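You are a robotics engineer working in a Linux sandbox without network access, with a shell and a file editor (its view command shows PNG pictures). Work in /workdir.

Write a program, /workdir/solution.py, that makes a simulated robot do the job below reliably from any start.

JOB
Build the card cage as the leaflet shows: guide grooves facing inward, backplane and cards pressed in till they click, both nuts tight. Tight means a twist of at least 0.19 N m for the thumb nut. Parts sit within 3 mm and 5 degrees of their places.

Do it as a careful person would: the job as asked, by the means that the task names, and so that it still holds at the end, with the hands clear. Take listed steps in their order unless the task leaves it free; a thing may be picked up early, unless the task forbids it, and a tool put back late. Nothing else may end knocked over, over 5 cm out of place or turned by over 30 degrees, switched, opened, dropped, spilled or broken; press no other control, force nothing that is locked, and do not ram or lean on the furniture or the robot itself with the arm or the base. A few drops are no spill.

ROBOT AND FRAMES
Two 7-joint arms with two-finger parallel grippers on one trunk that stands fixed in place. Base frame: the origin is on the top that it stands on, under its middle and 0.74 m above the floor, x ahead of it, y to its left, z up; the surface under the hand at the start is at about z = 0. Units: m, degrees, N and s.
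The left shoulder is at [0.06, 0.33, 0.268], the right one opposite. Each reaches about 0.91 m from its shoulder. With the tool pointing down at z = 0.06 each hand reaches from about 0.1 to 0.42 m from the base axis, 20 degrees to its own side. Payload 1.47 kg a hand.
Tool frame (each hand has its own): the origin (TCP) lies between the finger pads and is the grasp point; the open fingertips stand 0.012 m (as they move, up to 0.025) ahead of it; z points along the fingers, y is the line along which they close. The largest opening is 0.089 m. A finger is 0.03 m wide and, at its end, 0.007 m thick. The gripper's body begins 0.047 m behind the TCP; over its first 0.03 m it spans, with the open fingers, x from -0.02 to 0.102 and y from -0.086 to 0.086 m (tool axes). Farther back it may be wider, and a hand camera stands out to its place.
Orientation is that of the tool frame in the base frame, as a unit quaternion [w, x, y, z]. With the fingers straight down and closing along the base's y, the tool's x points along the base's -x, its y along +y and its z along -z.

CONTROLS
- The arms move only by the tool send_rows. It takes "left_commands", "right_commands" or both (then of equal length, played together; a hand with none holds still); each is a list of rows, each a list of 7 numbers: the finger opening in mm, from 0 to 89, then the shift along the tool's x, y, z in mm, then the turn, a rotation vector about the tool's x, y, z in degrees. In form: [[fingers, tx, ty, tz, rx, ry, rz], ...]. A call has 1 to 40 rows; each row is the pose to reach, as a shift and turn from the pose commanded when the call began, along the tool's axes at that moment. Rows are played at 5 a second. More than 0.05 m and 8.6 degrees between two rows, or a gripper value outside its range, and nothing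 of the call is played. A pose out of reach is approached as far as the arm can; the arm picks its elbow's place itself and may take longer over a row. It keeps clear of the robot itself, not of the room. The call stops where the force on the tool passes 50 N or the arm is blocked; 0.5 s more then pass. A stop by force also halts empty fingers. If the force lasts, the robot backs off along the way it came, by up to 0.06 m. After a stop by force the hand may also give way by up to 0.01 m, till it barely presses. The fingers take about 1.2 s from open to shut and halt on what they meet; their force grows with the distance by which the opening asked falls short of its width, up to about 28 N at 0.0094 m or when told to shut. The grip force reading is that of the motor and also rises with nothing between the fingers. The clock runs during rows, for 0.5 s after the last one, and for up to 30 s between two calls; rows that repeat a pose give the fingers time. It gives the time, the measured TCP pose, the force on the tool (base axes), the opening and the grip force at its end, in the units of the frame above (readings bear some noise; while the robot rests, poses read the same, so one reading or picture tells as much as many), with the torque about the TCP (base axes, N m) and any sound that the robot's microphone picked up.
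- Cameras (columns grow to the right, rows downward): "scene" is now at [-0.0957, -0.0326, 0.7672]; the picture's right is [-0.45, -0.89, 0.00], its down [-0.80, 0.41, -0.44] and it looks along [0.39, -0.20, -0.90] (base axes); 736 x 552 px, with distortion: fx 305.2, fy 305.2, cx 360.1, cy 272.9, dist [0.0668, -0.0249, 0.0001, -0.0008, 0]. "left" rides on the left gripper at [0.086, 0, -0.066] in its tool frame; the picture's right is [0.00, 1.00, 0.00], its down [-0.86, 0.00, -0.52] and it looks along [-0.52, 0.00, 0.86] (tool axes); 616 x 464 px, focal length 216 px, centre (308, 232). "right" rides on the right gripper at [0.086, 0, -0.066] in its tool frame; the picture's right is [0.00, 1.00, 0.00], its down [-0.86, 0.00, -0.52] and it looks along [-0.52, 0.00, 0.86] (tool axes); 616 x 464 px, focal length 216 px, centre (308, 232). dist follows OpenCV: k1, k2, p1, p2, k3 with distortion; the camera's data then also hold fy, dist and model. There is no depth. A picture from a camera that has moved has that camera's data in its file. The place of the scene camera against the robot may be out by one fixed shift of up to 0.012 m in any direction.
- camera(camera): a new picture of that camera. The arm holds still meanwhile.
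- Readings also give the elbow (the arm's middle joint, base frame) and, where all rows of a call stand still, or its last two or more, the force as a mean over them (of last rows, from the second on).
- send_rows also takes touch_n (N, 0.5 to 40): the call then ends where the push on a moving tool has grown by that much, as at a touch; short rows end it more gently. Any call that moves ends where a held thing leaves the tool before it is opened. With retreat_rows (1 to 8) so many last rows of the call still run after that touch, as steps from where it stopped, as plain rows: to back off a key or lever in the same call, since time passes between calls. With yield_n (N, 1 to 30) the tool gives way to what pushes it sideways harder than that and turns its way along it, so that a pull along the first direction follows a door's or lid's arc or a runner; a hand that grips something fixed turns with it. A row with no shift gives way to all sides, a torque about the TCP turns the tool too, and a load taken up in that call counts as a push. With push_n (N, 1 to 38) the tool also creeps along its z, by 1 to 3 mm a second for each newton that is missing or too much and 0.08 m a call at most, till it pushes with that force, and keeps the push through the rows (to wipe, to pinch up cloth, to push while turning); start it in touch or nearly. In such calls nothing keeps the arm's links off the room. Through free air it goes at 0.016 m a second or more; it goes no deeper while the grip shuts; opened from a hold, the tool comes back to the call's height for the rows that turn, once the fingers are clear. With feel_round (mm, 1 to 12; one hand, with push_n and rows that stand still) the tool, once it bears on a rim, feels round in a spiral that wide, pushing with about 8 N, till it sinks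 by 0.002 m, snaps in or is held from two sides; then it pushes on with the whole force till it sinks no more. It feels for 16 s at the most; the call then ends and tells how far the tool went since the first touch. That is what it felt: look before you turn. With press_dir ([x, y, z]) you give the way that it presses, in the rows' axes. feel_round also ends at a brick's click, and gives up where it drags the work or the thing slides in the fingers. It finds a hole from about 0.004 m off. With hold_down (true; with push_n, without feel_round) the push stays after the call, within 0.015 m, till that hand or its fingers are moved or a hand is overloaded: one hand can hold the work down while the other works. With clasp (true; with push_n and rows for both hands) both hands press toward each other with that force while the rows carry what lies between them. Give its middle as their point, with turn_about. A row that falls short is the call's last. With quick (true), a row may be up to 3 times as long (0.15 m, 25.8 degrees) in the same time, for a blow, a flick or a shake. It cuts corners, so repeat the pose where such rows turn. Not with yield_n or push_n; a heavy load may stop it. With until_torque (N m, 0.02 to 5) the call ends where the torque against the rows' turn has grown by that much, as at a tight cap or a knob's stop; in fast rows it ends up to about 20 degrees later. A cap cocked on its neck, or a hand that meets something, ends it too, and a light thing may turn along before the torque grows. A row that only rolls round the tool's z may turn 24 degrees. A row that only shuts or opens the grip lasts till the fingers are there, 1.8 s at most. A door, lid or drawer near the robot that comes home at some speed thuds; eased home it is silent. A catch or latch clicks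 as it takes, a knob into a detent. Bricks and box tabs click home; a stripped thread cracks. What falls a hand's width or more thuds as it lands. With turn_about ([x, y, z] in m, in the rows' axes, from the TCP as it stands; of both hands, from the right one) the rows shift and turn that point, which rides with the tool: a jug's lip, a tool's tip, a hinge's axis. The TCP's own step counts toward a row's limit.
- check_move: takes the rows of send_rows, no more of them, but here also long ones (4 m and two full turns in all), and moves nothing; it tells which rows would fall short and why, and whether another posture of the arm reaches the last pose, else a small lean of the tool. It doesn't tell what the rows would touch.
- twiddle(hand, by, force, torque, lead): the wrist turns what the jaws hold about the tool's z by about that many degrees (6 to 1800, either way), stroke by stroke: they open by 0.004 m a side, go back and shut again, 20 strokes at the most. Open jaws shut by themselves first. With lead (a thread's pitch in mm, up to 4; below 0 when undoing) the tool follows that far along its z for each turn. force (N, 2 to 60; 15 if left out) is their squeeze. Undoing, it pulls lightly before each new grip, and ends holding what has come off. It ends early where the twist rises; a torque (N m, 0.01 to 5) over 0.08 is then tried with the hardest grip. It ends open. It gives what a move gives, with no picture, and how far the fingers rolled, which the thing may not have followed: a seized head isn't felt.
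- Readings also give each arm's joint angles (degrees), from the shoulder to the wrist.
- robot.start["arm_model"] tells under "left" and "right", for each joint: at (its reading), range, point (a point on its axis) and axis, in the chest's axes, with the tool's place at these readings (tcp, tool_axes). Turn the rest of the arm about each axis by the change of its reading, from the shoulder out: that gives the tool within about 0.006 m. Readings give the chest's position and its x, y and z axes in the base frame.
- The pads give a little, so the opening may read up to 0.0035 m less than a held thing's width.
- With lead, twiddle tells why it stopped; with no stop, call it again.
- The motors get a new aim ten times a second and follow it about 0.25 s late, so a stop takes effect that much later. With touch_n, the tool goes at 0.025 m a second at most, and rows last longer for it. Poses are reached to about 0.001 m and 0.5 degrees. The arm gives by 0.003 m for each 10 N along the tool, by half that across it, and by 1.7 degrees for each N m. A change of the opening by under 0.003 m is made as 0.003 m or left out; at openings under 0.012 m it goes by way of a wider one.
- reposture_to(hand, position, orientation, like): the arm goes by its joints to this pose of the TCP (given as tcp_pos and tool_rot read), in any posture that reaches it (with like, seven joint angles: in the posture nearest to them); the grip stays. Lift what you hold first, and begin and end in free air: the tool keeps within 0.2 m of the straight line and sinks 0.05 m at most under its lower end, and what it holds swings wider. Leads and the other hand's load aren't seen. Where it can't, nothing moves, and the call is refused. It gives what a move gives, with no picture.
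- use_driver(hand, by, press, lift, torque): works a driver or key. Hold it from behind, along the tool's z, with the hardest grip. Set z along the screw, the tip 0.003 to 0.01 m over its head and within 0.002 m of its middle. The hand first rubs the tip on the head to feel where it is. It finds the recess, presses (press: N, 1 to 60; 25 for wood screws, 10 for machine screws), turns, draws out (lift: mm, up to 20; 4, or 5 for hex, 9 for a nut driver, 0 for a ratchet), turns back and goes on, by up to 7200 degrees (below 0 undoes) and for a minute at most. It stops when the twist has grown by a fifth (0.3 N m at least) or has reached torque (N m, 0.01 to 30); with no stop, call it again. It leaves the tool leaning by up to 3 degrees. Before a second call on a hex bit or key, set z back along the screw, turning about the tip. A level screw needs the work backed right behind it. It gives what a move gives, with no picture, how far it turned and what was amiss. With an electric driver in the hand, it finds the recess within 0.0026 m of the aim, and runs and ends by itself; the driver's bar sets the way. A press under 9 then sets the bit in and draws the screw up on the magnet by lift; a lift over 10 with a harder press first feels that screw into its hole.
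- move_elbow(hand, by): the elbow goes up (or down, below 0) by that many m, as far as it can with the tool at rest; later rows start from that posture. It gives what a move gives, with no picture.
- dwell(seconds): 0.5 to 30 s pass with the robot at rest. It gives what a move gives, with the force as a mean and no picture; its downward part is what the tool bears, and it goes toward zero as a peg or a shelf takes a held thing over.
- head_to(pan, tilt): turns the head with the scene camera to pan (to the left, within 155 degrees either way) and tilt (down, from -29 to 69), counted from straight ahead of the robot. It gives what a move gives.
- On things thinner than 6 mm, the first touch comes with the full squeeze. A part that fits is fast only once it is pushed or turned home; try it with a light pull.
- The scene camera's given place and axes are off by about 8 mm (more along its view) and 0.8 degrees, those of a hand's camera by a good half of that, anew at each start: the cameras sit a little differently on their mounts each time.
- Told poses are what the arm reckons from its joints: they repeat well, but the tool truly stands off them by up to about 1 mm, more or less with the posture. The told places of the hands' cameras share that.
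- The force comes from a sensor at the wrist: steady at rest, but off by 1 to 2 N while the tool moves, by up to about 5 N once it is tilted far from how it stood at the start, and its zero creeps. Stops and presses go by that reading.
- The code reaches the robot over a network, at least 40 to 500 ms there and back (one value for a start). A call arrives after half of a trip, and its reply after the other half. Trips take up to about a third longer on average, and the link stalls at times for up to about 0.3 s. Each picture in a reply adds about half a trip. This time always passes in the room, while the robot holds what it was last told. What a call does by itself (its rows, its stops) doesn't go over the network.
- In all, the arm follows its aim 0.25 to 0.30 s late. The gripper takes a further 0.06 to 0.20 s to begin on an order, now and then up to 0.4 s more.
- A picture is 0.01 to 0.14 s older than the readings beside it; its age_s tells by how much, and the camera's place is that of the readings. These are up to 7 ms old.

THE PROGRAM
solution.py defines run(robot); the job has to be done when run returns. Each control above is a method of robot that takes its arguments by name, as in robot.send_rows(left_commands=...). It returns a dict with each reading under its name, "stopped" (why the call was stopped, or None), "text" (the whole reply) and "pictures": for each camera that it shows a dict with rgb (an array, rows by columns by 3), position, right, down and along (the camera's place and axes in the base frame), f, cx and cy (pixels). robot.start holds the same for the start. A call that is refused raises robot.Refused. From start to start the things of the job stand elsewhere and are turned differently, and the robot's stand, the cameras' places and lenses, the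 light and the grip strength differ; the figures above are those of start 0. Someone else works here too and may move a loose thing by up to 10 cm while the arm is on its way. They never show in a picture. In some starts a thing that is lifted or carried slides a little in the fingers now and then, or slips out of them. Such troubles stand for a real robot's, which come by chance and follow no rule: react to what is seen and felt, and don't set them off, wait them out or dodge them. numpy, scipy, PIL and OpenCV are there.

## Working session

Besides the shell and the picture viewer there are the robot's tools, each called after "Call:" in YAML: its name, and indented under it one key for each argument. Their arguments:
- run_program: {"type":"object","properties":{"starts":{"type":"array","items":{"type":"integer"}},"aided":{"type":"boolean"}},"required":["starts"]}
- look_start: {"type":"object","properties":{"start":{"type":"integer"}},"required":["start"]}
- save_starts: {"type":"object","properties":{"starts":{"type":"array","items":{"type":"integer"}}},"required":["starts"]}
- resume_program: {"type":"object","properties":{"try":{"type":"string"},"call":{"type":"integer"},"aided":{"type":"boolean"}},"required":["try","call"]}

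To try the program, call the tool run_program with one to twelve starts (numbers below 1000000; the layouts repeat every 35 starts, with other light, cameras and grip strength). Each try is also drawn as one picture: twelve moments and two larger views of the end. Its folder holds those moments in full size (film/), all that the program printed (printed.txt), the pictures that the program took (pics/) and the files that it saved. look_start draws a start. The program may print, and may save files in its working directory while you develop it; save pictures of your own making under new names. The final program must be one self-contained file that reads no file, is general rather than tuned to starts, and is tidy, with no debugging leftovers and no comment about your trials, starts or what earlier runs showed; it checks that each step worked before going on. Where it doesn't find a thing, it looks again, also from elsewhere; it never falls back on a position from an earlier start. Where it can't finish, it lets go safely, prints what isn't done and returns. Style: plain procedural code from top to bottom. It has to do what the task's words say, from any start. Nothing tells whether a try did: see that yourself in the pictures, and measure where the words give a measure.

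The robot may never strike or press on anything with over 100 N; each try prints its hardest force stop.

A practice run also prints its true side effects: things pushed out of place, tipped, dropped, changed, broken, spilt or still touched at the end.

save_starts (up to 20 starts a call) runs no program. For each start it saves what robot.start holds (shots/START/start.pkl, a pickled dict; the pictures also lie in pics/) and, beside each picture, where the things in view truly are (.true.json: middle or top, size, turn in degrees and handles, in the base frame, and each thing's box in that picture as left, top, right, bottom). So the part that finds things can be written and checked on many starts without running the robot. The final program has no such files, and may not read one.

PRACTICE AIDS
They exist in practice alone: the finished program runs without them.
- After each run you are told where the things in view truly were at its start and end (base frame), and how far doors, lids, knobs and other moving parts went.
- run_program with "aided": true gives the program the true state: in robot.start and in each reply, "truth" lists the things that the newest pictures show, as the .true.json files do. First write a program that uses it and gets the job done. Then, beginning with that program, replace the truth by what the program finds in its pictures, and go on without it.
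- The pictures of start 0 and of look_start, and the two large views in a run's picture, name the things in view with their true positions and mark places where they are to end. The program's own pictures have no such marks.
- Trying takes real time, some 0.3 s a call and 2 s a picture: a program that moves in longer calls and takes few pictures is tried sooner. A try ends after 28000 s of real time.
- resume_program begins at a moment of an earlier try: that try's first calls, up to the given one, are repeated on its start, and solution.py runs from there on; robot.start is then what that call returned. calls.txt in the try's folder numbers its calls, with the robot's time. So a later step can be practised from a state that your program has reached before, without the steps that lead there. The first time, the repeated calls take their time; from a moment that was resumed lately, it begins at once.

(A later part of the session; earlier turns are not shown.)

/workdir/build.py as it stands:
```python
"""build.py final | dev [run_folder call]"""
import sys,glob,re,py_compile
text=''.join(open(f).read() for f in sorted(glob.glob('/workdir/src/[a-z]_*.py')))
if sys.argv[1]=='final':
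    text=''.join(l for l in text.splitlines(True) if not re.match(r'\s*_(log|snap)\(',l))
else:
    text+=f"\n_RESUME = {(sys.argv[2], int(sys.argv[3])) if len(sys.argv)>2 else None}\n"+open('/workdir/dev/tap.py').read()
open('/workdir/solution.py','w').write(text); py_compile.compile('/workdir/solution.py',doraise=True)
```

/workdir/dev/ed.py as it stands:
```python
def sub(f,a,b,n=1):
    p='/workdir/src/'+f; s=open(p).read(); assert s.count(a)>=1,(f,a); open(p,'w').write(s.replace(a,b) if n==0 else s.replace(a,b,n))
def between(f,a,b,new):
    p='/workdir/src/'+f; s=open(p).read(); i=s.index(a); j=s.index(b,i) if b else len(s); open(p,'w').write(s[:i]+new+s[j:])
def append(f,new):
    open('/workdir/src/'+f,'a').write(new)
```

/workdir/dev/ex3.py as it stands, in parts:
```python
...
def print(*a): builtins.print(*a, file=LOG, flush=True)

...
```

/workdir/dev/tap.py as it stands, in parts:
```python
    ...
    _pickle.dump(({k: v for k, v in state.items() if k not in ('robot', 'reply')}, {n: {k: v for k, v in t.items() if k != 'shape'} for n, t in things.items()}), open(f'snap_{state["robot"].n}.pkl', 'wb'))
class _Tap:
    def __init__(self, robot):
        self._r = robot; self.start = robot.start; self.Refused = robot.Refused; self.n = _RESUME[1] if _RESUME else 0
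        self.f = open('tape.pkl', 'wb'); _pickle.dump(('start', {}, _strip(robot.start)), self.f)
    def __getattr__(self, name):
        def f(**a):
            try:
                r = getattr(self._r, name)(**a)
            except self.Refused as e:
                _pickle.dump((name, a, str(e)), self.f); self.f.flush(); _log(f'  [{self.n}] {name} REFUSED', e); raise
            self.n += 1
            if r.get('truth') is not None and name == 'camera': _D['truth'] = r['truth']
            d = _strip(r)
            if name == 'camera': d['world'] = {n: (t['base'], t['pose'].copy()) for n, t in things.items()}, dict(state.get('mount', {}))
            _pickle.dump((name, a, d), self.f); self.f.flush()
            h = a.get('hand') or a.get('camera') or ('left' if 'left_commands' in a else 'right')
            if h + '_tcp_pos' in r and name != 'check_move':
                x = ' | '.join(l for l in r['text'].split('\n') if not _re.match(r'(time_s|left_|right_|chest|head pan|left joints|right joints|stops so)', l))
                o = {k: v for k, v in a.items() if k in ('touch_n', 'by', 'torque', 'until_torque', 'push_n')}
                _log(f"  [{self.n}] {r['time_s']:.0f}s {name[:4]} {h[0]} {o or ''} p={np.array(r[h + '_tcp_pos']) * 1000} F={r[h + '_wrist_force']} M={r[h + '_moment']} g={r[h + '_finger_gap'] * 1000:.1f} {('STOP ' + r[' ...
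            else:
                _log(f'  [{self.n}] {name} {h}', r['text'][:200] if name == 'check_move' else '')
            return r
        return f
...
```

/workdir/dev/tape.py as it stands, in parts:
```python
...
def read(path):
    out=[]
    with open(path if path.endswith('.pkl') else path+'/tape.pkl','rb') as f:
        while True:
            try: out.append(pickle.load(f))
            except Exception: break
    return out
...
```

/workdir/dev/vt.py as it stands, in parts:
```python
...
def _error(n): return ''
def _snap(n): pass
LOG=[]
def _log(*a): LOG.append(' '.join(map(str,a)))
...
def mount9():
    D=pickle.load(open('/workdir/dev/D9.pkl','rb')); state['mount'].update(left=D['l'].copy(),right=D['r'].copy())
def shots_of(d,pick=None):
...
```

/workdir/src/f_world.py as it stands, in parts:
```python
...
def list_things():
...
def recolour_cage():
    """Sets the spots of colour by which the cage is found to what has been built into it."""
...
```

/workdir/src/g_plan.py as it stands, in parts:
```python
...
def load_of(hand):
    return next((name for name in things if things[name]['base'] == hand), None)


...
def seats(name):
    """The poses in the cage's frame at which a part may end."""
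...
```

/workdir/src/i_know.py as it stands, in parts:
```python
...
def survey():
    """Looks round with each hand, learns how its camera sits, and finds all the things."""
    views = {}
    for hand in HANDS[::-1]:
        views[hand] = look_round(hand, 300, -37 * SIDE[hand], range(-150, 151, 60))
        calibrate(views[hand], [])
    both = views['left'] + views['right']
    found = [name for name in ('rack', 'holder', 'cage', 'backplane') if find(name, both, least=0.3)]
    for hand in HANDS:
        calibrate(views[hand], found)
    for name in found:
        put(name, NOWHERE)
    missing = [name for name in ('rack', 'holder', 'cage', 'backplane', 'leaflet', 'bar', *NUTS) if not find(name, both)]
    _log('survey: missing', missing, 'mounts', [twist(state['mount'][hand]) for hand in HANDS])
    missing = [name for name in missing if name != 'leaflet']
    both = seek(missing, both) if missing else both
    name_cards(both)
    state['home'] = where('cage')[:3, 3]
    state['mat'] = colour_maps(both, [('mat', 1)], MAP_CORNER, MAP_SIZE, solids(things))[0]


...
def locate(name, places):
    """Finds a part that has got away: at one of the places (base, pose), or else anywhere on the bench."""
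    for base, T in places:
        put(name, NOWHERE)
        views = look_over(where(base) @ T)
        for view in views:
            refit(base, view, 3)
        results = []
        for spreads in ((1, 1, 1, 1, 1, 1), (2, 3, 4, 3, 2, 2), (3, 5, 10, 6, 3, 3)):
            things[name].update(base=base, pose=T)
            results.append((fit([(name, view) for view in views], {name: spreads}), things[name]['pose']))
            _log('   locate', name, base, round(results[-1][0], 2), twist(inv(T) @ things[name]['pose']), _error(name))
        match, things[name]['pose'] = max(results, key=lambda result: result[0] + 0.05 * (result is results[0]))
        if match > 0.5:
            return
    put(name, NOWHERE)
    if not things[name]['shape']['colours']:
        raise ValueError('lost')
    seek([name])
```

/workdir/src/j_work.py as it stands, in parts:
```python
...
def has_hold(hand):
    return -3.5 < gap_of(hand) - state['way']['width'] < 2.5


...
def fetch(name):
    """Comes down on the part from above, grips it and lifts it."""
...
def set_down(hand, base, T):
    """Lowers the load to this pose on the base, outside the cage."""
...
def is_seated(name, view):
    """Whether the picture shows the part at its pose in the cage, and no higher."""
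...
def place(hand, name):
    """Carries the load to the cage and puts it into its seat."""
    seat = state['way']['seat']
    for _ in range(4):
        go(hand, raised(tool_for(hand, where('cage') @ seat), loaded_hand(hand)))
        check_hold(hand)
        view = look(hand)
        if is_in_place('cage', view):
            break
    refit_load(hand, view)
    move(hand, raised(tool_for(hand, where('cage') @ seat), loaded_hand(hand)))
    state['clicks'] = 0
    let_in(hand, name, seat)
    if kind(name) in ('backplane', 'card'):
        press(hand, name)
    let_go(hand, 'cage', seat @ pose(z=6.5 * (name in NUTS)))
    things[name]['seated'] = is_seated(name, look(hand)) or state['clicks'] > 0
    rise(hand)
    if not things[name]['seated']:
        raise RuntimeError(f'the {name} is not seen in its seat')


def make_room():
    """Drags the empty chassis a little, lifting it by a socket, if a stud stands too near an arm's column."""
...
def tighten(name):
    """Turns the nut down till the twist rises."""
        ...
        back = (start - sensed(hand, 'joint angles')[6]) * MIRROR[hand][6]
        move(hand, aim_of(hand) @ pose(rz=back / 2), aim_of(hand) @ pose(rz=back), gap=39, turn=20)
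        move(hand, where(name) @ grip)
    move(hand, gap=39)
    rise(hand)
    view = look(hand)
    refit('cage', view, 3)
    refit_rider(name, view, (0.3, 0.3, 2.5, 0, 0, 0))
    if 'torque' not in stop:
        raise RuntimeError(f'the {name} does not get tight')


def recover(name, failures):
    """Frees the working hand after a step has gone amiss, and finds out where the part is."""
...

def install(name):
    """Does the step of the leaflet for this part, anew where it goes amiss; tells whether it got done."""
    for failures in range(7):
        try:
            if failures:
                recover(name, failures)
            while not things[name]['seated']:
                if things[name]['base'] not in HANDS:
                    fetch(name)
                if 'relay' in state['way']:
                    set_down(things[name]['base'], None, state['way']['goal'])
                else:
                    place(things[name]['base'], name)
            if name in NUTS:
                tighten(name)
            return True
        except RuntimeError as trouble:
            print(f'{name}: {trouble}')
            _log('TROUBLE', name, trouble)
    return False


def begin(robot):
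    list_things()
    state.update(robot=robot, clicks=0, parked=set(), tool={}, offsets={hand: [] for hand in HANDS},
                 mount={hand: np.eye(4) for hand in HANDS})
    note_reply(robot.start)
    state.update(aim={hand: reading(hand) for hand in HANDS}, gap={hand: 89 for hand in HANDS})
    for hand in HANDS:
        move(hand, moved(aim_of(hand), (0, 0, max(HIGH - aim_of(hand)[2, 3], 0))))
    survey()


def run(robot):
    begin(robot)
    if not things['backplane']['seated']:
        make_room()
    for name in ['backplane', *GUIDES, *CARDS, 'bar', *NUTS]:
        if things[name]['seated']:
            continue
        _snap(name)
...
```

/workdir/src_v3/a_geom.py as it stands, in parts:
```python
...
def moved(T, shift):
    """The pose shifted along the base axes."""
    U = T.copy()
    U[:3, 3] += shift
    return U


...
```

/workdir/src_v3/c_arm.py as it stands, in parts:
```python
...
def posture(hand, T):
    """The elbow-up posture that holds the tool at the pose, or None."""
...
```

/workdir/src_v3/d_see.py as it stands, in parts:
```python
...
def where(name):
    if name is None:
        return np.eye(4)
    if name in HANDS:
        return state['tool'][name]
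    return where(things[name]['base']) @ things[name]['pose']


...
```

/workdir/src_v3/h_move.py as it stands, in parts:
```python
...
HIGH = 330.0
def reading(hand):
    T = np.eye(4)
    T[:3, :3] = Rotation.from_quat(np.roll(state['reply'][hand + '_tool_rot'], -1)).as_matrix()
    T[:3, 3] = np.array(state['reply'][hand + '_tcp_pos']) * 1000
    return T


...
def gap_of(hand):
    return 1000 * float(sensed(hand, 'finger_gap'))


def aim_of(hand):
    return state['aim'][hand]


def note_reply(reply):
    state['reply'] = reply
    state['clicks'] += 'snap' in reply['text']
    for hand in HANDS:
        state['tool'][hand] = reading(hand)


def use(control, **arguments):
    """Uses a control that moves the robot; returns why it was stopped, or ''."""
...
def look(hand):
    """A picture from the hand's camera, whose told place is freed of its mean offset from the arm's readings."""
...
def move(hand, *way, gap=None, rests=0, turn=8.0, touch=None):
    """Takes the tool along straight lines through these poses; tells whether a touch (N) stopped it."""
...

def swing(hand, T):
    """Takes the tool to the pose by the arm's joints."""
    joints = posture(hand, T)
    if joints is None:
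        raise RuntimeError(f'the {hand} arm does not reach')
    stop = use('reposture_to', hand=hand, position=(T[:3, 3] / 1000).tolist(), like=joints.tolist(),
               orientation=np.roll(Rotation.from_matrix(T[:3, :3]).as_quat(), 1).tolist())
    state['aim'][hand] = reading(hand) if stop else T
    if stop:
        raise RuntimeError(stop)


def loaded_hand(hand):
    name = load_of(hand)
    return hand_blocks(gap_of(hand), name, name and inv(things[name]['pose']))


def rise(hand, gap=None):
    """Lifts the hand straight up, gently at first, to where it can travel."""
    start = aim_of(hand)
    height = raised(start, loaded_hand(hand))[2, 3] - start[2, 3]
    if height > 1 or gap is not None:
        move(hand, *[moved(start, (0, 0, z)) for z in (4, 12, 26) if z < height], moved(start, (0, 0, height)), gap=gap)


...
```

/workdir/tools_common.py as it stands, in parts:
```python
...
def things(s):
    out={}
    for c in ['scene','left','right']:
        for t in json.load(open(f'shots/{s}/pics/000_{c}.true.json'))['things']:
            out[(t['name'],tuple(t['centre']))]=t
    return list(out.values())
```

```bash
cd /workdir && cat > /tmp/e2.py <<'E'
import sys; sys.path.insert(0,'/workdir/dev')
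from ed import *
between('h_move.py','def swing(hand, T):','def loaded_hand','''def swing(hand, T):
    """Takes the tool to the pose by the arm's joints, with the elbow raised first if it finds no way."""
    joints = posture(hand, T)
    if joints is None:
        raise RuntimeError(f'the {hand} arm does not reach')
    order = dict(hand=hand, position=(T[:3, 3] / 1000).tolist(), like=joints.tolist(),
                 orientation=np.roll(Rotation.from_matrix(T[:3, :3]).as_quat(), 1).tolist())
    try:
        stop = use('reposture_to', **order)
    except RuntimeError:
        move(hand, moved(aim_of(hand), (0, 0, 20)))
        stop = use('move_elbow', hand=hand, by=0.2) or use('reposture_to', **order)
    state['aim'][hand] = reading(hand) if stop else T
    if stop:
        raise RuntimeError(stop)


''')
sub('i_know.py',"        raise ValueError('lost')\n","        raise RuntimeError(f'the {name} is lost')\n")
sub('j_work.py','''    things[name]['seated'] = is_seated(name, look(hand)) or state['clicks'] > 0
    rise(hand)
''','''    things[name]['seated'] = is_seated(name, look(hand)) or state['clicks'] > 0
    recolour_cage()
    rise(hand)
''')
sub('j_work.py','''    if 'torque' not in stop:
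        raise RuntimeError(f'the {name} does not get tight')
''','''    if 'torque' not in stop or things[name]['pose'][2, 3] > seats(name)[0][2, 3] + 2.5:
        raise RuntimeError(f'the {name} is not down and tight')
''')
between('j_work.py','def install(name):',None,'''def install(name):
    """Does the step of the leaflet for this part, anew where it goes amiss; tells whether it got done."""
    for failures in range(7):
        try:
            if failures:
                recover(name, failures)
            while not things[name]['seated']:
                if things[name]['base'] not in HANDS:
                    if name == 'backplane':
                        make_room()
                    fetch(name)
                if 'relay' in state['way']:
                    set_down(things[name]['base'], None, state['way']['goal'])
                else:
                    place(things[name]['base'], name)
            if name in NUTS:
                tighten(name)
            return True
        except RuntimeError as trouble:
            print(f'{name}: {trouble}')
            _log('TROUBLE', name, trouble)
    return False


def begin(robot):
    """Raises the hands and finds the things; tells whether all are found."""
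    list_things()
    state.update(robot=robot, clicks=0, parked=set(), tool={}, offsets={hand: [] for hand in HANDS})
    note_reply(robot.start)
    state.update(aim={hand: reading(hand) for hand in HANDS}, gap={hand: 89 for hand in HANDS})
    for _ in range(3):
        try:
            for hand in HANDS:
                move(hand, moved(aim_of(hand), (0, 0, max(HIGH - aim_of(hand)[2, 3], 0))))
            survey()
            return True
        except RuntimeError as trouble:
            print(f'looking round: {trouble}')
            _log('TROUBLE survey', trouble)
    return False


def clear_hand(hand):
    """Puts back what the hand still holds, or else lays it down where it is, and takes the hand up."""
    if load_of(hand) and has_hold(hand):
        try:
            set_down(hand, *things[load_of(hand)]['origin'])
        except RuntimeError:
            move(hand, moved(aim_of(hand), (0, 0, -aim_of(hand)[2, 3])), touch=5)
    move(hand, gap=min(max(gap_of(hand) + 8, 26), 89))
    rise(hand)
    move(hand, moved(aim_of(hand), (0, 0, np.clip(HIGH - aim_of(hand)[2, 3], 0, 100))))


def run(robot):
    to_do = ['backplane', *GUIDES, *CARDS, 'bar', *NUTS]
    if begin(robot):
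        _skip(to_do)
        while to_do:
            _snap(to_do[0])
            if not install(to_do[0]):
                break
            to_do.pop(0)
    for hand in set(HANDS) - state['parked']:
        try:
            clear_hand(hand)
        except RuntimeError as trouble:
            print(f'{hand} hand: {trouble}')
    print('not done: ' + ', '.join(to_do) if to_do else 'the cage is built')
''')
sub('i_know.py','''    views = {}
    for hand in HANDS[::-1]:
''','''    list_things()
    views, state['mount'] = {}, {hand: np.eye(4) for hand in HANDS}
    for hand in HANDS[::-1]:
''')
E
python3 /tmp/e2.py && sed -i "s/_(log|snap)/_(log|snap|skip)/" build.py && python3 - <<'E'
p='/workdir/dev/tap.py'; s=open(p).read()
s=s.replace("class _Tap:","def _skip(to_do):\n    while _RESUME and things[to_do[0]]['seated']: to_do.pop(0)\nclass _Tap:")
s=s.replace("    note_reply(reply)\ndef run","    note_reply(reply); state.setdefault('home', where('cage')[:3, 3])\n    if things['backplane']['seated']: recolour_cage()\n    return True\ndef run")
open(p,'w').write(s)
p='/workdir/dev/vt.py'; s=open(p).read(); s=s.replace("def _snap(n): pass","def _snap(n): pass\ndef _skip(n): pass"); open(p,'w').write(s)
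E
python3 build.py dev && echo ok
```

```text
ok
```

```bash
cd /workdir && python3 - <<'E'
import sys; sys.path.insert(0,'/workdir/dev')
from ed import *
sub('j_work.py','''    list_things()
    state.update(robot''','''    state.update(robot''')
E
python3 build.py dev
cat > dev/sum.py <<'E'
import sys,glob,re
for d in sorted(glob.glob(f'/workdir/runs/{sys.argv[1]}_start*'),key=lambda d:int(d.split('start')[-1])):
    s=int(d.split('start')[-1]); L=open(d+'/log.txt').read().split('\n') if glob.glob(d+'/log.txt') else []
    P=[l for l in open(d+'/printed.txt').read().split('\n') if l]
    part='survey'; ev=[]; fmax=0; nud=0
    for l in L:
        if l.startswith('===='): part=l[5:].split(' at ')[0]
        if l.startswith('survey: missing') and "[]" not in l[:20]: ev.append(l[8:l.index('mounts')])
        if 'SLID' in l: ev.append(f'slid({part})')
        if l.startswith('SHIFT'): ev.append('shift')
        if 'REFUSED' in l: ev.append(f'refused({part})')
        if 'way round' in l and not l.endswith(' 0'): ev.append(f'clash{l.split()[-1]}({part})')
        if 'let in' in l and '(0.0, 0.0)' not in l: ev.append(f'nudge({part})')
        if l.startswith('PLAN') and l.strip().endswith('True'): ev.append(f'relay({part})')
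    print(s,f'L{s%35}',' '.join(ev),'||',' | '.join(p[:90] for p in P))
E
```

```text
(no output)
```

Call:
run_program:
  starts: [39,40,42,44,45,46,47,48,49,51,52,53]
  aided: true

```text
start 39: the program ran to its end; ended at 816 s after 368 calls; force stops 0; side effects: none; picture: runs/022_start39/film.png
truly, at the start (base frame, m): cage chassis middle [0.315, 0.162, 0.064], turned -94.0 degrees; card guide middle [0.349, 0.455, 0.048], turned 90.0 degrees; card guide middle [0.349, 0.415, 0.048], turned 90.0 degrees; card guide middle [0.349, 0.375, 0.048], turned 90.0 degrees; card guide middle [0.349, 0.335, 0.048], turned 90.0 degrees; card guide middle [0.401, 0.455, 0.048], turned -90.0 degrees; card guide middle [0.401, 0.415, 0.048], turned -90.0 degrees; card guide middle [0.401, 0.375, 0.048], turned -90.0 degrees; card guide middle [0.401, 0.335, 0.048], turned -90.0 degrees; hold-down bar middle [0.113, -0.149, 0.006], turned 116.0 degrees; backplane middle [0.173, 0.223, 0.008], turned -94.0 degrees; red card middle [0.345, -0.122, 0.053], turned -90.0 degrees; green card middle [0.345, -0.034, 0.053], turned -90.0 degrees; blue card middle [0.345, -0.166, 0.053], turned -90.0 degrees; yellow card middle [0.345, -0.078, 0.053], turned -90.0 degrees; thumb nut middle [0.216, -0.221, 0.007], turned -103.0 degrees
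truly, at the end (base frame, m): cage chassis middle [0.315, 0.162, 0.064], turned -94.0 degrees; card guide middle [0.363, 0.098, 0.053], turned -94.0 degrees; card guide middle [0.365, 0.138, 0.053], turned -95.0 degrees; card guide middle [0.368, 0.178, 0.053], turned -94.0 degrees; card guide middle [0.371, 0.218, 0.053], turned -94.0 degrees; card guide middle [0.259, 0.106, 0.053], turned 86.0 degrees; card guide middle [0.262, 0.146, 0.053], turned 86.0 degrees; card guide middle [0.265, 0.185, 0.053], turned 86.0 degrees; card guide middle [0.268, 0.225, 0.053], turned 86.0 degrees; hold-down bar middle [0.345, 0.16, 0.109], turned 86.0 degrees; backplane middle [0.315, 0.162, 0.022], turned -94.0 degrees; red card middle [0.319, 0.221, 0.07], turned -94.0 degrees; green card middle [0.316, 0.182, 0.07], turned -94.0 degrees; blue card middle [0.314, 0.142, 0.07], turned -94.0 degrees; yellow card middle [0.311, 0.102, 0.07], turned -94.0 degrees; thumb nut middle [0.337, 0.056, 0.122], turned -59.0 degrees
the cage is built

start 40: the program ran to its end; ended at 832 s after 395 calls; force stops 0; side effects: none; picture: runs/022_start40/film.png
truly, at the start (base frame, m): cage chassis middle [0.278, 0.325, 0.065], turned 76.0 degrees; card guide middle [0.349, 0.655, 0.048], turned 90.0 degrees; card guide middle [0.349, 0.615, 0.048], turned 90.0 degrees; card guide middle [0.349, 0.575, 0.048], turned 90.0 degrees; card guide middle [0.349, 0.535, 0.048], turned 90.0 degrees; card guide middle [0.401, 0.655, 0.048], turned -90.0 degrees; card guide middle [0.401, 0.615, 0.048], turned -90.0 degrees; card guide middle [0.401, 0.575, 0.048], turned -90.0 degrees; card guide middle [0.401, 0.535, 0.048], turned -90.0 degrees; hold-down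 bar middle [0.093, 0.109, 0.006], turned -9.0 degrees; backplane middle [0.173, 0.597, 0.008], turned -66.0 degrees; red card middle [0.345, 0.078, 0.053], turned -90.0 degrees; green card middle [0.345, 0.166, 0.053], turned -90.0 degrees; blue card middle [0.345, 0.034, 0.053], turned -90.0 degrees; yellow card middle [0.345, 0.122, 0.053], turned -90.0 degrees; thumb nut middle [0.388, -0.08, 0.007], turned 14.0 degrees
truly, at the end (base frame, m): cage chassis middle [0.277, 0.325, 0.065], turned 76.0 degrees; card guide middle [0.242, 0.397, 0.053], turned 76.0 degrees; card guide middle [0.232, 0.358, 0.053], turned 76.0 degrees; card guide middle [0.222, 0.319, 0.054], turned 76.0 degrees; card guide middle [0.212, 0.28, 0.054], turned 76.0 degrees; card guide middle [0.343, 0.371, 0.053], turned -104.0 degrees; card guide middle [0.333, 0.332, 0.053], turned -104.0 degrees; card guide middle [0.323, 0.293, 0.054], turned -104.0 degrees; card guide middle [0.313, 0.255, 0.054], turned -104.0 degrees; hold-down bar middle [0.248, 0.334, 0.11], turned 76.0 degrees; backplane middle [0.277, 0.325, 0.022], turned 76.0 degrees; red card middle [0.262, 0.267, 0.071], turned 76.0 degrees; green card middle [0.272, 0.306, 0.071], turned 75.0 degrees; blue card middle [0.282, 0.345, 0.071], turned 76.0 degrees; yellow card middle [0.292, 0.384, 0.071], turned 76.0 degrees; thumb nut middle [0.223, 0.232, 0.123], turned 15.0 degrees
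backplane: stopped in row 6 (left hand): the held thing left the tool; the commanded pose is now the measured one
first nut: the first nut is not where it was
the cage is built

start 42: the program ran to its end; ended at 847 s after 369 calls; force stops 0; side effects: none; picture: runs/022_start42/film.png
truly, at the start (base frame, m): cage chassis middle [0.327, 0.171, 0.064], turned 4.0 degrees; card guide middle [0.349, 0.505, 0.048], turned 90.0 degrees; card guide middle [0.349, 0.465, 0.048], turned 90.0 degrees; card guide middle [0.349, 0.425, 0.048], turned 90.0 degrees; card guide middle [0.349, 0.385, 0.048], turned 90.0 degrees; card guide middle [0.401, 0.505, 0.048], turned -90.0 degrees; card guide middle [0.401, 0.465, 0.048], turned -90.0 degrees; card guide middle [0.401, 0.425, 0.048], turned -90.0 degrees; card guide middle [0.401, 0.385, 0.048], turned -90.0 degrees; hold-down bar middle [0.092, 0.096, 0.006], turned -84.0 degrees; backplane middle [0.22, 0.499, 0.008], turned 5.0 degrees; red card middle [0.345, -0.072, 0.053], turned -90.0 degrees; green card middle [0.345, 0.016, 0.053], turned -90.0 degrees; blue card middle [0.345, -0.116, 0.053], turned -90.0 degrees; yellow card middle [0.345, -0.028, 0.053], turned -90.0 degrees; thumb nut middle [0.264, -0.198, 0.007], turned -22.0 degrees
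truly, at the end (base frame, m): cage chassis middle [0.327, 0.171, 0.064], turned 4.0 degrees; card guide middle [0.384, 0.226, 0.053], turned 4.0 degrees; card guide middle [0.344, 0.224, 0.053], turned 4.0 degrees; card guide middle [0.304, 0.221, 0.053], turned 4.0 degrees; card guide middle [0.264, 0.219, 0.053], turned 4.0 degrees; card guide middle [0.391, 0.122, 0.053], turned -177.0 degrees; card guide middle [0.35, 0.12, 0.053], turned -176.0 degrees; card guide middle [0.311, 0.117, 0.053], turned -176.0 degrees; card guide middle [0.271, 0.115, 0.053], turned -176.0 degrees; hold-down bar middle [0.326, 0.201, 0.109], turned -177.0 degrees; backplane middle [0.327, 0.171, 0.022], turned 3.0 degrees; red card middle [0.267, 0.167, 0.07], turned 3.0 degrees; green card middle [0.307, 0.17, 0.07], turned 3.0 degrees; blue card middle [0.347, 0.172, 0.07], turned 3.0 degrees; yellow card middle [0.387, 0.174, 0.07], turned 3.0 degrees; thumb nut middle [0.222, 0.194, 0.122], turned 1.0 degrees
the cage is built

start 44: the program ran to its end; ended at 829 s after 375 calls; force stops 0; side effects: none; picture: runs/022_start44/film.png
truly, at the start (base frame, m): cage chassis middle [0.374, 0.145, 0.064], turned -101.0 degrees; card guide middle [0.349, 0.455, 0.048], turned 90.0 degrees; card guide middle [0.349, 0.415, 0.048], turned 90.0 degrees; card guide middle [0.349, 0.375, 0.048], turned 90.0 degrees; card guide middle [0.349, 0.335, 0.048], turned 90.0 degrees; card guide middle [0.401, 0.455, 0.048], turned -90.0 degrees; card guide middle [0.401, 0.415, 0.048], turned -90.0 degrees; card guide middle [0.401, 0.375, 0.048], turned -90.0 degrees; card guide middle [0.401, 0.335, 0.048], turned -90.0 degrees; hold-down bar middle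 [0.111, -0.035, 0.006], turned -88.0 degrees; backplane middle [0.279, 0.57, 0.008], turned -154.0 degrees; red card middle [0.345, -0.122, 0.053], turned -90.0 degrees; green card middle [0.345, -0.034, 0.053], turned -90.0 degrees; blue card middle [0.345, -0.166, 0.053], turned -90.0 degrees; yellow card middle [0.345, -0.078, 0.053], turned -90.0 degrees; thumb nut middle [0.307, -0.319, 0.007], turned 68.0 degrees
truly, at the end (base frame, m): cage chassis middle [0.374, 0.145, 0.064], turned -101.0 degrees; card guide middle [0.414, 0.076, 0.053], turned -100.0 degrees; card guide middle [0.421, 0.115, 0.053], turned -100.0 degrees; card guide middle [0.429, 0.155, 0.053], turned -101.0 degrees; card guide middle [0.436, 0.194, 0.053], turned -101.0 degrees; card guide middle [0.312, 0.095, 0.053], turned 79.0 degrees; card guide middle [0.319, 0.134, 0.053], turned 79.0 degrees; card guide middle [0.326, 0.174, 0.053], turned 80.0 degrees; card guide middle [0.333, 0.213, 0.053], turned 79.0 degrees; hold-down bar middle [0.403, 0.138, 0.109], turned -101.0 degrees; backplane middle [0.374, 0.145, 0.022], turned -101.0 degrees; red card middle [0.385, 0.204, 0.07], turned -101.0 degrees; green card middle [0.378, 0.164, 0.07], turned -100.0 degrees; blue card middle [0.37, 0.125, 0.07], turned -101.0 degrees; yellow card middle [0.363, 0.086, 0.07], turned -101.0 degrees; thumb nut middle [0.384, 0.037, 0.122], turned 105.0 degrees
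the cage is built

start 45: the program ran to its end; ended at 779 s after 366 calls; force stops 0; side effects: none; picture: runs/022_start45/film.png
truly, at the start (base frame, m): cage chassis middle [0.273, 0.115, 0.064], turned -17.0 degrees; card guide middle [0.349, 0.355, 0.048], turned 90.0 degrees; card guide middle [0.349, 0.315, 0.048], turned 90.0 degrees; card guide middle [0.349, 0.275, 0.048], turned 90.0 degrees; card guide middle [0.349, 0.235, 0.048], turned 90.0 degrees; card guide middle [0.401, 0.355, 0.048], turned -90.0 degrees; card guide middle [0.401, 0.315, 0.048], turned -90.0 degrees; card guide middle [0.401, 0.275, 0.048], turned -90.0 degrees; card guide middle [0.401, 0.235, 0.048], turned -90.0 degrees; hold-down bar middle [0.221, -0.342, 0.006], turned -87.0 degrees; backplane middle [0.21, 0.346, 0.008], turned 72.0 degrees; red card middle [0.345, -0.222, 0.053], turned -90.0 degrees; green card middle [0.345, -0.134, 0.053], turned -90.0 degrees; blue card middle [0.345, -0.266, 0.053], turned -90.0 degrees; yellow card middle [0.345, -0.178, 0.053], turned -90.0 degrees; thumb nut middle [0.114, -0.125, 0.007], turned 35.0 degrees
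truly, at the end (base frame, m): cage chassis middle [0.273, 0.115, 0.064], turned -17.0 degrees; card guide middle [0.345, 0.148, 0.053], turned -16.0 degrees; card guide middle [0.269, 0.171, 0.053], turned -17.0 degrees; card guide middle [0.23, 0.183, 0.053], turned -17.0 degrees; card guide middle [0.315, 0.048, 0.053], turned 163.0 degrees; card guide middle [0.276, 0.06, 0.053], turned 163.0 degrees; card guide middle [0.239, 0.071, 0.053], turned 163.0 degrees; card guide middle [0.2, 0.083, 0.053], turned 163.0 degrees; hold-down bar middle [0.282, 0.143, 0.109], turned -17.0 degrees; backplane middle [0.273, 0.115, 0.022], turned -17.0 degrees; red card middle [0.215, 0.133, 0.07], turned -17.0 degrees; green card middle [0.254, 0.121, 0.07], turned -17.0 degrees; blue card middle [0.292, 0.109, 0.07], turned -17.0 degrees; yellow card middle [0.33, 0.098, 0.07], turned -17.0 degrees; thumb nut middle [0.381, 0.114, 0.122], turned 36.0 degrees; thumb nut middle [0.182, 0.174, 0.122], turned 106.0 degrees
the cage is built

start 46: the program ran to its end; ended at 856 s after 389 calls; force stops 0; side effects: none; picture: runs/022_start46/film.png
truly, at the start (base frame, m): cage chassis middle [0.195, -0.039, 0.064], turned -165.0 degrees; card guide middle [0.349, 0.255, 0.048], turned 90.0 degrees; card guide middle [0.349, 0.215, 0.048], turned 90.0 degrees; card guide middle [0.349, 0.175, 0.048], turned 90.0 degrees; card guide middle [0.349, 0.135, 0.048], turned 90.0 degrees; card guide middle [0.401, 0.255, 0.048], turned -90.0 degrees; card guide middle [0.401, 0.215, 0.048], turned -90.0 degrees; card guide middle [0.401, 0.175, 0.048], turned -90.0 degrees; card guide middle [0.401, 0.135, 0.048], turned -90.0 degrees; hold-down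 bar middle [0.195, -0.352, 0.006], turned -123.0 degrees; backplane middle [0.146, 0.166, 0.008], turned -159.0 degrees; red card middle [0.345, -0.322, 0.053], turned -90.0 degrees; green card middle [0.345, -0.234, 0.053], turned -90.0 degrees; blue card middle [0.345, -0.366, 0.053], turned -90.0 degrees; yellow card middle [0.345, -0.278, 0.053], turned -90.0 degrees; thumb nut middle [0.483, -0.298, 0.007], turned -174.0 degrees
truly, at the end (base frame, m): cage chassis middle [0.195, -0.039, 0.064], turned -165.0 degrees; card guide middle [0.151, -0.105, 0.053], turned -165.0 degrees; card guide middle [0.19, -0.095, 0.053], turned -165.0 degrees; card guide middle [0.229, -0.084, 0.053], turned -165.0 degrees; card guide middle [0.267, -0.074, 0.053], turned -165.0 degrees; card guide middle [0.124, -0.005, 0.053], turned 15.0 degrees; card guide middle [0.162, 0.006, 0.053], turned 15.0 degrees; card guide middle [0.201, 0.017, 0.053], turned 16.0 degrees; card guide middle [0.239, 0.027, 0.053], turned 15.0 degrees; hold-down bar middle [0.204, -0.068, 0.109], turned -165.0 degrees; backplane middle [0.195, -0.039, 0.022], turned -165.0 degrees; red card middle [0.253, -0.023, 0.07], turned -165.0 degrees; green card middle [0.215, -0.034, 0.07], turned -165.0 degrees; blue card middle [0.176, -0.044, 0.07], turned -165.0 degrees; yellow card middle [0.137, -0.055, 0.07], turned -165.0 degrees; thumb nut middle [0.103, -0.096, 0.122], turned -108.0 degrees
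backplane: the backplane is not where it was
the cage is built

start 47: the program ran to its end; ended at 978 s after 454 calls; force stops 0; side effects: none; picture: runs/022_start47/film.png
truly, at the start (base frame, m): cage chassis middle [0.266, -0.124, 0.064], turned -17.0 degrees; card guide middle [0.349, 0.155, 0.048], turned 90.0 degrees; card guide middle [0.349, 0.115, 0.048], turned 90.0 degrees; card guide middle [0.349, 0.075, 0.048], turned 90.0 degrees; card guide middle [0.349, 0.035, 0.048], turned 90.0 degrees; card guide middle [0.401, 0.155, 0.048], turned -90.0 degrees; card guide middle [0.401, 0.115, 0.048], turned -90.0 degrees; card guide middle [0.401, 0.075, 0.048], turned -90.0 degrees; card guide middle [0.401, 0.035, 0.048], turned -90.0 degrees; hold-down bar middle [0.55, -0.584, 0.006], turned 72.0 degrees; backplane middle [0.173, 0.103, 0.008], turned 119.0 degrees; red card middle [0.345, -0.422, 0.053], turned -90.0 degrees; green card middle [0.345, -0.334, 0.053], turned -90.0 degrees; blue card middle [0.345, -0.466, 0.053], turned -90.0 degrees; yellow card middle [0.345, -0.378, 0.053], turned -90.0 degrees; thumb nut middle [0.199, -0.318, 0.007], turned 41.0 degrees
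truly, at the end (base frame, m): cage chassis middle [0.266, -0.124, 0.064], turned -17.0 degrees; card guide middle [0.338, -0.092, 0.053], turned -17.0 degrees; card guide middle [0.3, -0.08, 0.053], turned -17.0 degrees; card guide middle [0.261, -0.068, 0.053], turned -17.0 degrees; card guide middle [0.223, -0.057, 0.053], turned -17.0 degrees; card guide middle [0.308, -0.191, 0.053], turned 163.0 degrees; card guide middle [0.27, -0.18, 0.053], turned 163.0 degrees; card guide middle [0.231, -0.168, 0.053], turned 164.0 degrees; card guide middle [0.193, -0.156, 0.053], turned 163.0 degrees; hold-down bar middle [0.274, -0.095, 0.109], turned 163.0 degrees; backplane middle [0.266, -0.124, 0.022], turned -17.0 degrees; red card middle [0.208, -0.106, 0.07], turned -17.0 degrees; green card middle [0.247, -0.118, 0.07], turned -17.0 degrees; blue card middle [0.285, -0.13, 0.07], turned -17.0 degrees; yellow card middle [0.323, -0.141, 0.07], turned -17.0 degrees; thumb nut middle [0.175, -0.065, 0.122], turned 103.0 degrees
backplane: stopped in row 6 (left hand): the held thing left the tool; the commanded pose is now the measured one
guide 5: the guide 5 is not seen in its seat
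guide 6: the guide 6 is not seen in its seat
the cage is built

start 48: the program ran to its end; ended at 1170 s after 498 calls; force stops 0; side effects: none; picture: runs/022_start48/film.png
truly, at the start (base frame, m): cage chassis middle [0.308, 0.259, 0.064], turned 130.0 degrees; card guide middle [0.349, 0.555, 0.048], turned 90.0 degrees; card guide middle [0.349, 0.515, 0.048], turned 90.0 degrees; card guide middle [0.349, 0.475, 0.048], turned 90.0 degrees; card guide middle [0.349, 0.435, 0.048], turned 90.0 degrees; card guide middle [0.401, 0.555, 0.048], turned -90.0 degrees; card guide middle [0.401, 0.515, 0.048], turned -90.0 degrees; card guide middle [0.401, 0.475, 0.048], turned -90.0 degrees; card guide middle [0.401, 0.435, 0.048], turned -90.0 degrees; hold-down bar middle [0.301, -0.131, 0.006], turned 165.0 degrees; red card middle [0.345, -0.022, 0.053], turned -90.0 degrees; green card middle [0.345, 0.066, 0.053], turned -90.0 degrees; blue card middle [0.345, -0.066, 0.053], turned -90.0 degrees; yellow card middle [0.345, 0.022, 0.053], turned -90.0 degrees; thumb nut middle [0.315, -0.206, 0.007], turned 23.0 degrees; thumb nut middle [0.082, 0.12, 0.007], turned -55.0 degrees
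truly, at the end (base frame, m): cage chassis middle [0.308, 0.259, 0.064], turned 130.0 degrees; card guide middle [0.229, 0.272, 0.053], turned 130.0 degrees; card guide middle [0.255, 0.241, 0.053], turned 130.0 degrees; card guide middle [0.281, 0.21, 0.053], turned 130.0 degrees; card guide middle [0.306, 0.179, 0.053], turned 129.0 degrees; card guide middle [0.309, 0.338, 0.053], turned -50.0 degrees; card guide middle [0.335, 0.308, 0.053], turned -50.0 degrees; card guide middle [0.361, 0.277, 0.053], turned -50.0 degrees; card guide middle [0.386, 0.246, 0.053], turned -50.0 degrees; hold-down bar middle [0.284, 0.24, 0.109], turned 130.0 degrees; backplane middle [0.308, 0.259, 0.022], turned 130.0 degrees; red card middle [0.346, 0.213, 0.07], turned 130.0 degrees; green card middle [0.32, 0.244, 0.07], turned 130.0 degrees; blue card middle [0.295, 0.274, 0.07], turned 130.0 degrees; yellow card middle [0.269, 0.305, 0.07], turned 130.0 degrees; thumb nut middle [0.351, 0.16, 0.122], turned 49.0 degrees
guide 1: the guide 1 does not go in
guide 1: the guide 1 does not go in
the cage is built

start 49: the program ran to its end; ended at 824 s after 377 calls; force stops 0; side effects: none; picture: runs/022_start49/film.png
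truly, at the start (base frame, m): cage chassis middle [0.28, 0.337, 0.064], turned -3.0 degrees; card guide middle [0.349, 0.655, 0.048], turned 90.0 degrees; card guide middle [0.349, 0.615, 0.048], turned 90.0 degrees; card guide middle [0.349, 0.575, 0.048], turned 90.0 degrees; card guide middle [0.349, 0.535, 0.048], turned 90.0 degrees; card guide middle [0.401, 0.655, 0.048], turned -90.0 degrees; card guide middle [0.401, 0.615, 0.048], turned -90.0 degrees; card guide middle [0.401, 0.575, 0.048], turned -90.0 degrees; card guide middle [0.401, 0.535, 0.048], turned -90.0 degrees; hold-down bar middle [0.176, 0.132, 0.006], turned -118.0 degrees; backplane middle [0.124, 0.523, 0.008], turned 141.0 degrees; red card middle [0.345, 0.078, 0.053], turned -90.0 degrees; green card middle [0.345, 0.166, 0.053], turned -90.0 degrees; blue card middle [0.345, 0.034, 0.053], turned -90.0 degrees; yellow card middle [0.345, 0.122, 0.053], turned -90.0 degrees; thumb nut middle [0.272, -0.09, 0.007], turned -48.0 degrees
truly, at the end (base frame, m): cage chassis middle [0.303, 0.36, 0.064], turned -5.0 degrees; card guide middle [0.367, 0.407, 0.053], turned -5.0 degrees; card guide middle [0.327, 0.41, 0.053], turned -5.0 degrees; card guide middle [0.287, 0.414, 0.053], turned -5.0 degrees; card guide middle [0.247, 0.417, 0.053], turned -5.0 degrees; card guide middle [0.358, 0.303, 0.053], turned 175.0 degrees; card guide middle [0.318, 0.307, 0.053], turned 175.0 degrees; card guide middle [0.278, 0.31, 0.053], turned 175.0 degrees; card guide middle [0.239, 0.313, 0.053], turned 175.0 degrees; hold-down bar middle [0.305, 0.39, 0.109], turned -5.0 degrees; backplane middle [0.303, 0.36, 0.022], turned -5.0 degrees; red card middle [0.243, 0.365, 0.07], turned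 -5.0 degrees; green card middle [0.283, 0.362, 0.07], turned -5.0 degrees; blue card middle [0.323, 0.359, 0.07], turned -5.0 degrees; yellow card middle [0.362, 0.355, 0.07], turned -5.0 degrees; thumb nut middle [0.409, 0.382, 0.122], turned -4.0 degrees
the cage is built

start 51: the program ran to its end; ended at 847 s after 375 calls; force stops 0; side effects: none; picture: runs/022_start51/film.png
truly, at the start (base frame, m): cage chassis middle [0.231, -0.158, 0.064], turned -155.0 degrees; card guide middle [0.349, 0.155, 0.048], turned 90.0 degrees; card guide middle [0.349, 0.115, 0.048], turned 90.0 degrees; card guide middle [0.349, 0.075, 0.048], turned 90.0 degrees; card guide middle [0.349, 0.035, 0.048], turned 90.0 degrees; card guide middle [0.401, 0.155, 0.048], turned -90.0 degrees; card guide middle [0.401, 0.115, 0.048], turned -90.0 degrees; card guide middle [0.401, 0.075, 0.048], turned -90.0 degrees; card guide middle [0.401, 0.035, 0.048], turned -90.0 degrees; hold-down bar middle [0.218, -0.596, 0.006], turned -82.0 degrees; backplane middle [0.158, 0.091, 0.008], turned -106.0 degrees; red card middle [0.345, -0.422, 0.053], turned -90.0 degrees; green card middle [0.345, -0.334, 0.053], turned -90.0 degrees; blue card middle [0.345, -0.466, 0.053], turned -90.0 degrees; yellow card middle [0.345, -0.378, 0.053], turned -90.0 degrees; thumb nut middle [0.507, -0.46, 0.007], turned -73.0 degrees
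truly, at the end (base frame, m): cage chassis middle [0.234, -0.136, 0.064], turned -151.0 degrees; card guide middle [0.207, -0.211, 0.053], turned -151.0 degrees; card guide middle [0.242, -0.191, 0.053], turned -151.0 degrees; card guide middle [0.277, -0.171, 0.053], turned -151.0 degrees; card guide middle [0.311, -0.152, 0.053], turned -151.0 degrees; card guide middle [0.156, -0.12, 0.053], turned 30.0 degrees; card guide middle [0.191, -0.1, 0.053], turned 29.0 degrees; card guide middle [0.226, -0.08, 0.053], turned 29.0 degrees; card guide middle [0.261, -0.061, 0.053], turned 29.0 degrees; hold-down bar middle [0.249, -0.162, 0.109], turned 29.0 degrees; backplane middle [0.234, -0.136, 0.022], turned -151.0 degrees; red card middle [0.286, -0.106, 0.07], turned -151.0 degrees; green card middle [0.251, -0.126, 0.07], turned -151.0 degrees; blue card middle [0.216, -0.146, 0.07], turned -151.0 degrees; yellow card middle [0.181, -0.165, 0.07], turned -151.0 degrees; thumb nut middle [0.339, -0.111, 0.122], turned -112.0 degrees
the cage is built

start 52: the program ran to its end; ended at 850 s after 394 calls; force stops 0; side effects: none; picture: runs/022_start52/film.png
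truly, at the start (base frame, m): cage chassis middle [0.271, 0.201, 0.064], turned -8.0 degrees; card guide middle [0.569, 0.358, 0.048], turned 45.0 degrees; card guide middle [0.54, 0.33, 0.048], turned 45.0 degrees; card guide middle [0.512, 0.301, 0.048], turned 45.0 degrees; card guide middle [0.484, 0.273, 0.048], turned 45.0 degrees; card guide middle [0.605, 0.321, 0.048], turned -135.0 degrees; card guide middle [0.577, 0.293, 0.048], turned -135.0 degrees; card guide middle [0.549, 0.264, 0.048], turned -135.0 degrees; card guide middle [0.52, 0.236, 0.048], turned -135.0 degrees; hold-down bar middle [0.01, 0.172, 0.006], turned -55.0 degrees; backplane middle [0.407, 0.493, 0.008], turned 33.0 degrees; red card middle [0.158, -0.047, 0.053], turned -135.0 degrees; green card middle [0.22, 0.015, 0.053], turned -135.0 degrees; blue card middle [0.127, -0.079, 0.053], turned -135.0 degrees; yellow card middle [0.189, -0.016, 0.053], turned -135.0 degrees; thumb nut middle [0.044, -0.143, 0.007], turned -141.0 degrees
truly, at the end (base frame, m): cage chassis middle [0.284, 0.199, 0.064], turned -6.0 degrees; card guide middle [0.349, 0.244, 0.053], turned -7.0 degrees; card guide middle [0.309, 0.248, 0.053], turned -6.0 degrees; card guide middle [0.27, 0.252, 0.053], turned -7.0 degrees; card guide middle [0.23, 0.256, 0.053], turned -6.0 degrees; card guide middle [0.338, 0.141, 0.053], turned 174.0 degrees; card guide middle [0.298, 0.145, 0.053], turned 174.0 degrees; card guide middle [0.259, 0.149, 0.053], turned 174.0 degrees; card guide middle [0.219, 0.153, 0.053], turned 174.0 degrees; hold-down bar middle [0.287, 0.228, 0.109], turned -6.0 degrees; backplane middle [0.284, 0.199, 0.022], turned -6.0 degrees; red card middle [0.224, 0.205,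 0.07], turned -6.0 degrees; green card middle [0.264, 0.201, 0.07], turned -6.0 degrees; blue card middle [0.304, 0.196, 0.07], turned -6.0 degrees; yellow card middle [0.344, 0.192, 0.07], turned -6.0 degrees; thumb nut middle [0.184, 0.239, 0.122], turned 21.0 degrees
guide 3: stopped in row 6 (left hand): the held thing left the tool; the commanded pose is now the measured one
the cage is built

start 53: the program ran to its end; ended at 781 s after 357 calls; force stops 0; side effects: none; picture: runs/022_start53/film.png
truly, at the start (base frame, m): cage chassis middle [0.382, 0.127, 0.064], turned 93.0 degrees; card guide middle [0.349, 0.455, 0.048], turned 90.0 degrees; card guide middle [0.349, 0.415, 0.048], turned 90.0 degrees; card guide middle [0.349, 0.375, 0.048], turned 90.0 degrees; card guide middle [0.349, 0.335, 0.048], turned 90.0 degrees; card guide middle [0.401, 0.455, 0.048], turned -90.0 degrees; card guide middle [0.401, 0.415, 0.048], turned -90.0 degrees; card guide middle [0.401, 0.375, 0.048], turned -90.0 degrees; card guide middle [0.401, 0.335, 0.048], turned -90.0 degrees; hold-down bar middle [0.121, 0.066, 0.006], turned -87.0 degrees; red card middle [0.345, -0.122, 0.053], turned -90.0 degrees; green card middle [0.345, -0.034, 0.053], turned -90.0 degrees; blue card middle [0.345, -0.166, 0.053], turned -90.0 degrees; yellow card middle [0.345, -0.078, 0.053], turned -90.0 degrees; thumb nut middle [0.16, -0.213, 0.007], turned -70.0 degrees; thumb nut middle [0.45, -0.083, 0.007], turned -39.0 degrees
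truly, at the end (base frame, m): cage chassis middle [0.382, 0.127, 0.064], turned 93.0 degrees; card guide middle [0.327, 0.185, 0.053], turned 92.0 degrees; card guide middle [0.329, 0.145, 0.053], turned 93.0 degrees; card guide middle [0.331, 0.105, 0.053], turned 92.0 degrees; card guide middle [0.333, 0.065, 0.053], turned 93.0 degrees; card guide middle [0.431, 0.189, 0.053], turned -87.0 degrees; card guide middle [0.433, 0.15, 0.053], turned -87.0 degrees; card guide middle [0.435, 0.11, 0.053], turned -87.0 degrees; card guide middle [0.437, 0.07, 0.053], turned -87.0 degrees; hold-down bar middle [0.353, 0.127, 0.109], turned -87.0 degrees; backplane middle [0.382, 0.127, 0.022], turned 93.0 degrees; red card middle [0.385, 0.068, 0.07], turned 93.0 degrees; green card middle [0.383, 0.107, 0.07], turned 93.0 degrees; blue card middle [0.381, 0.147, 0.07], turned 93.0 degrees; yellow card middle [0.379, 0.187, 0.07], turned 93.0 degrees; thumb nut middle [0.347, 0.23, 0.122], turned -140.0 degrees
the cage is built
```

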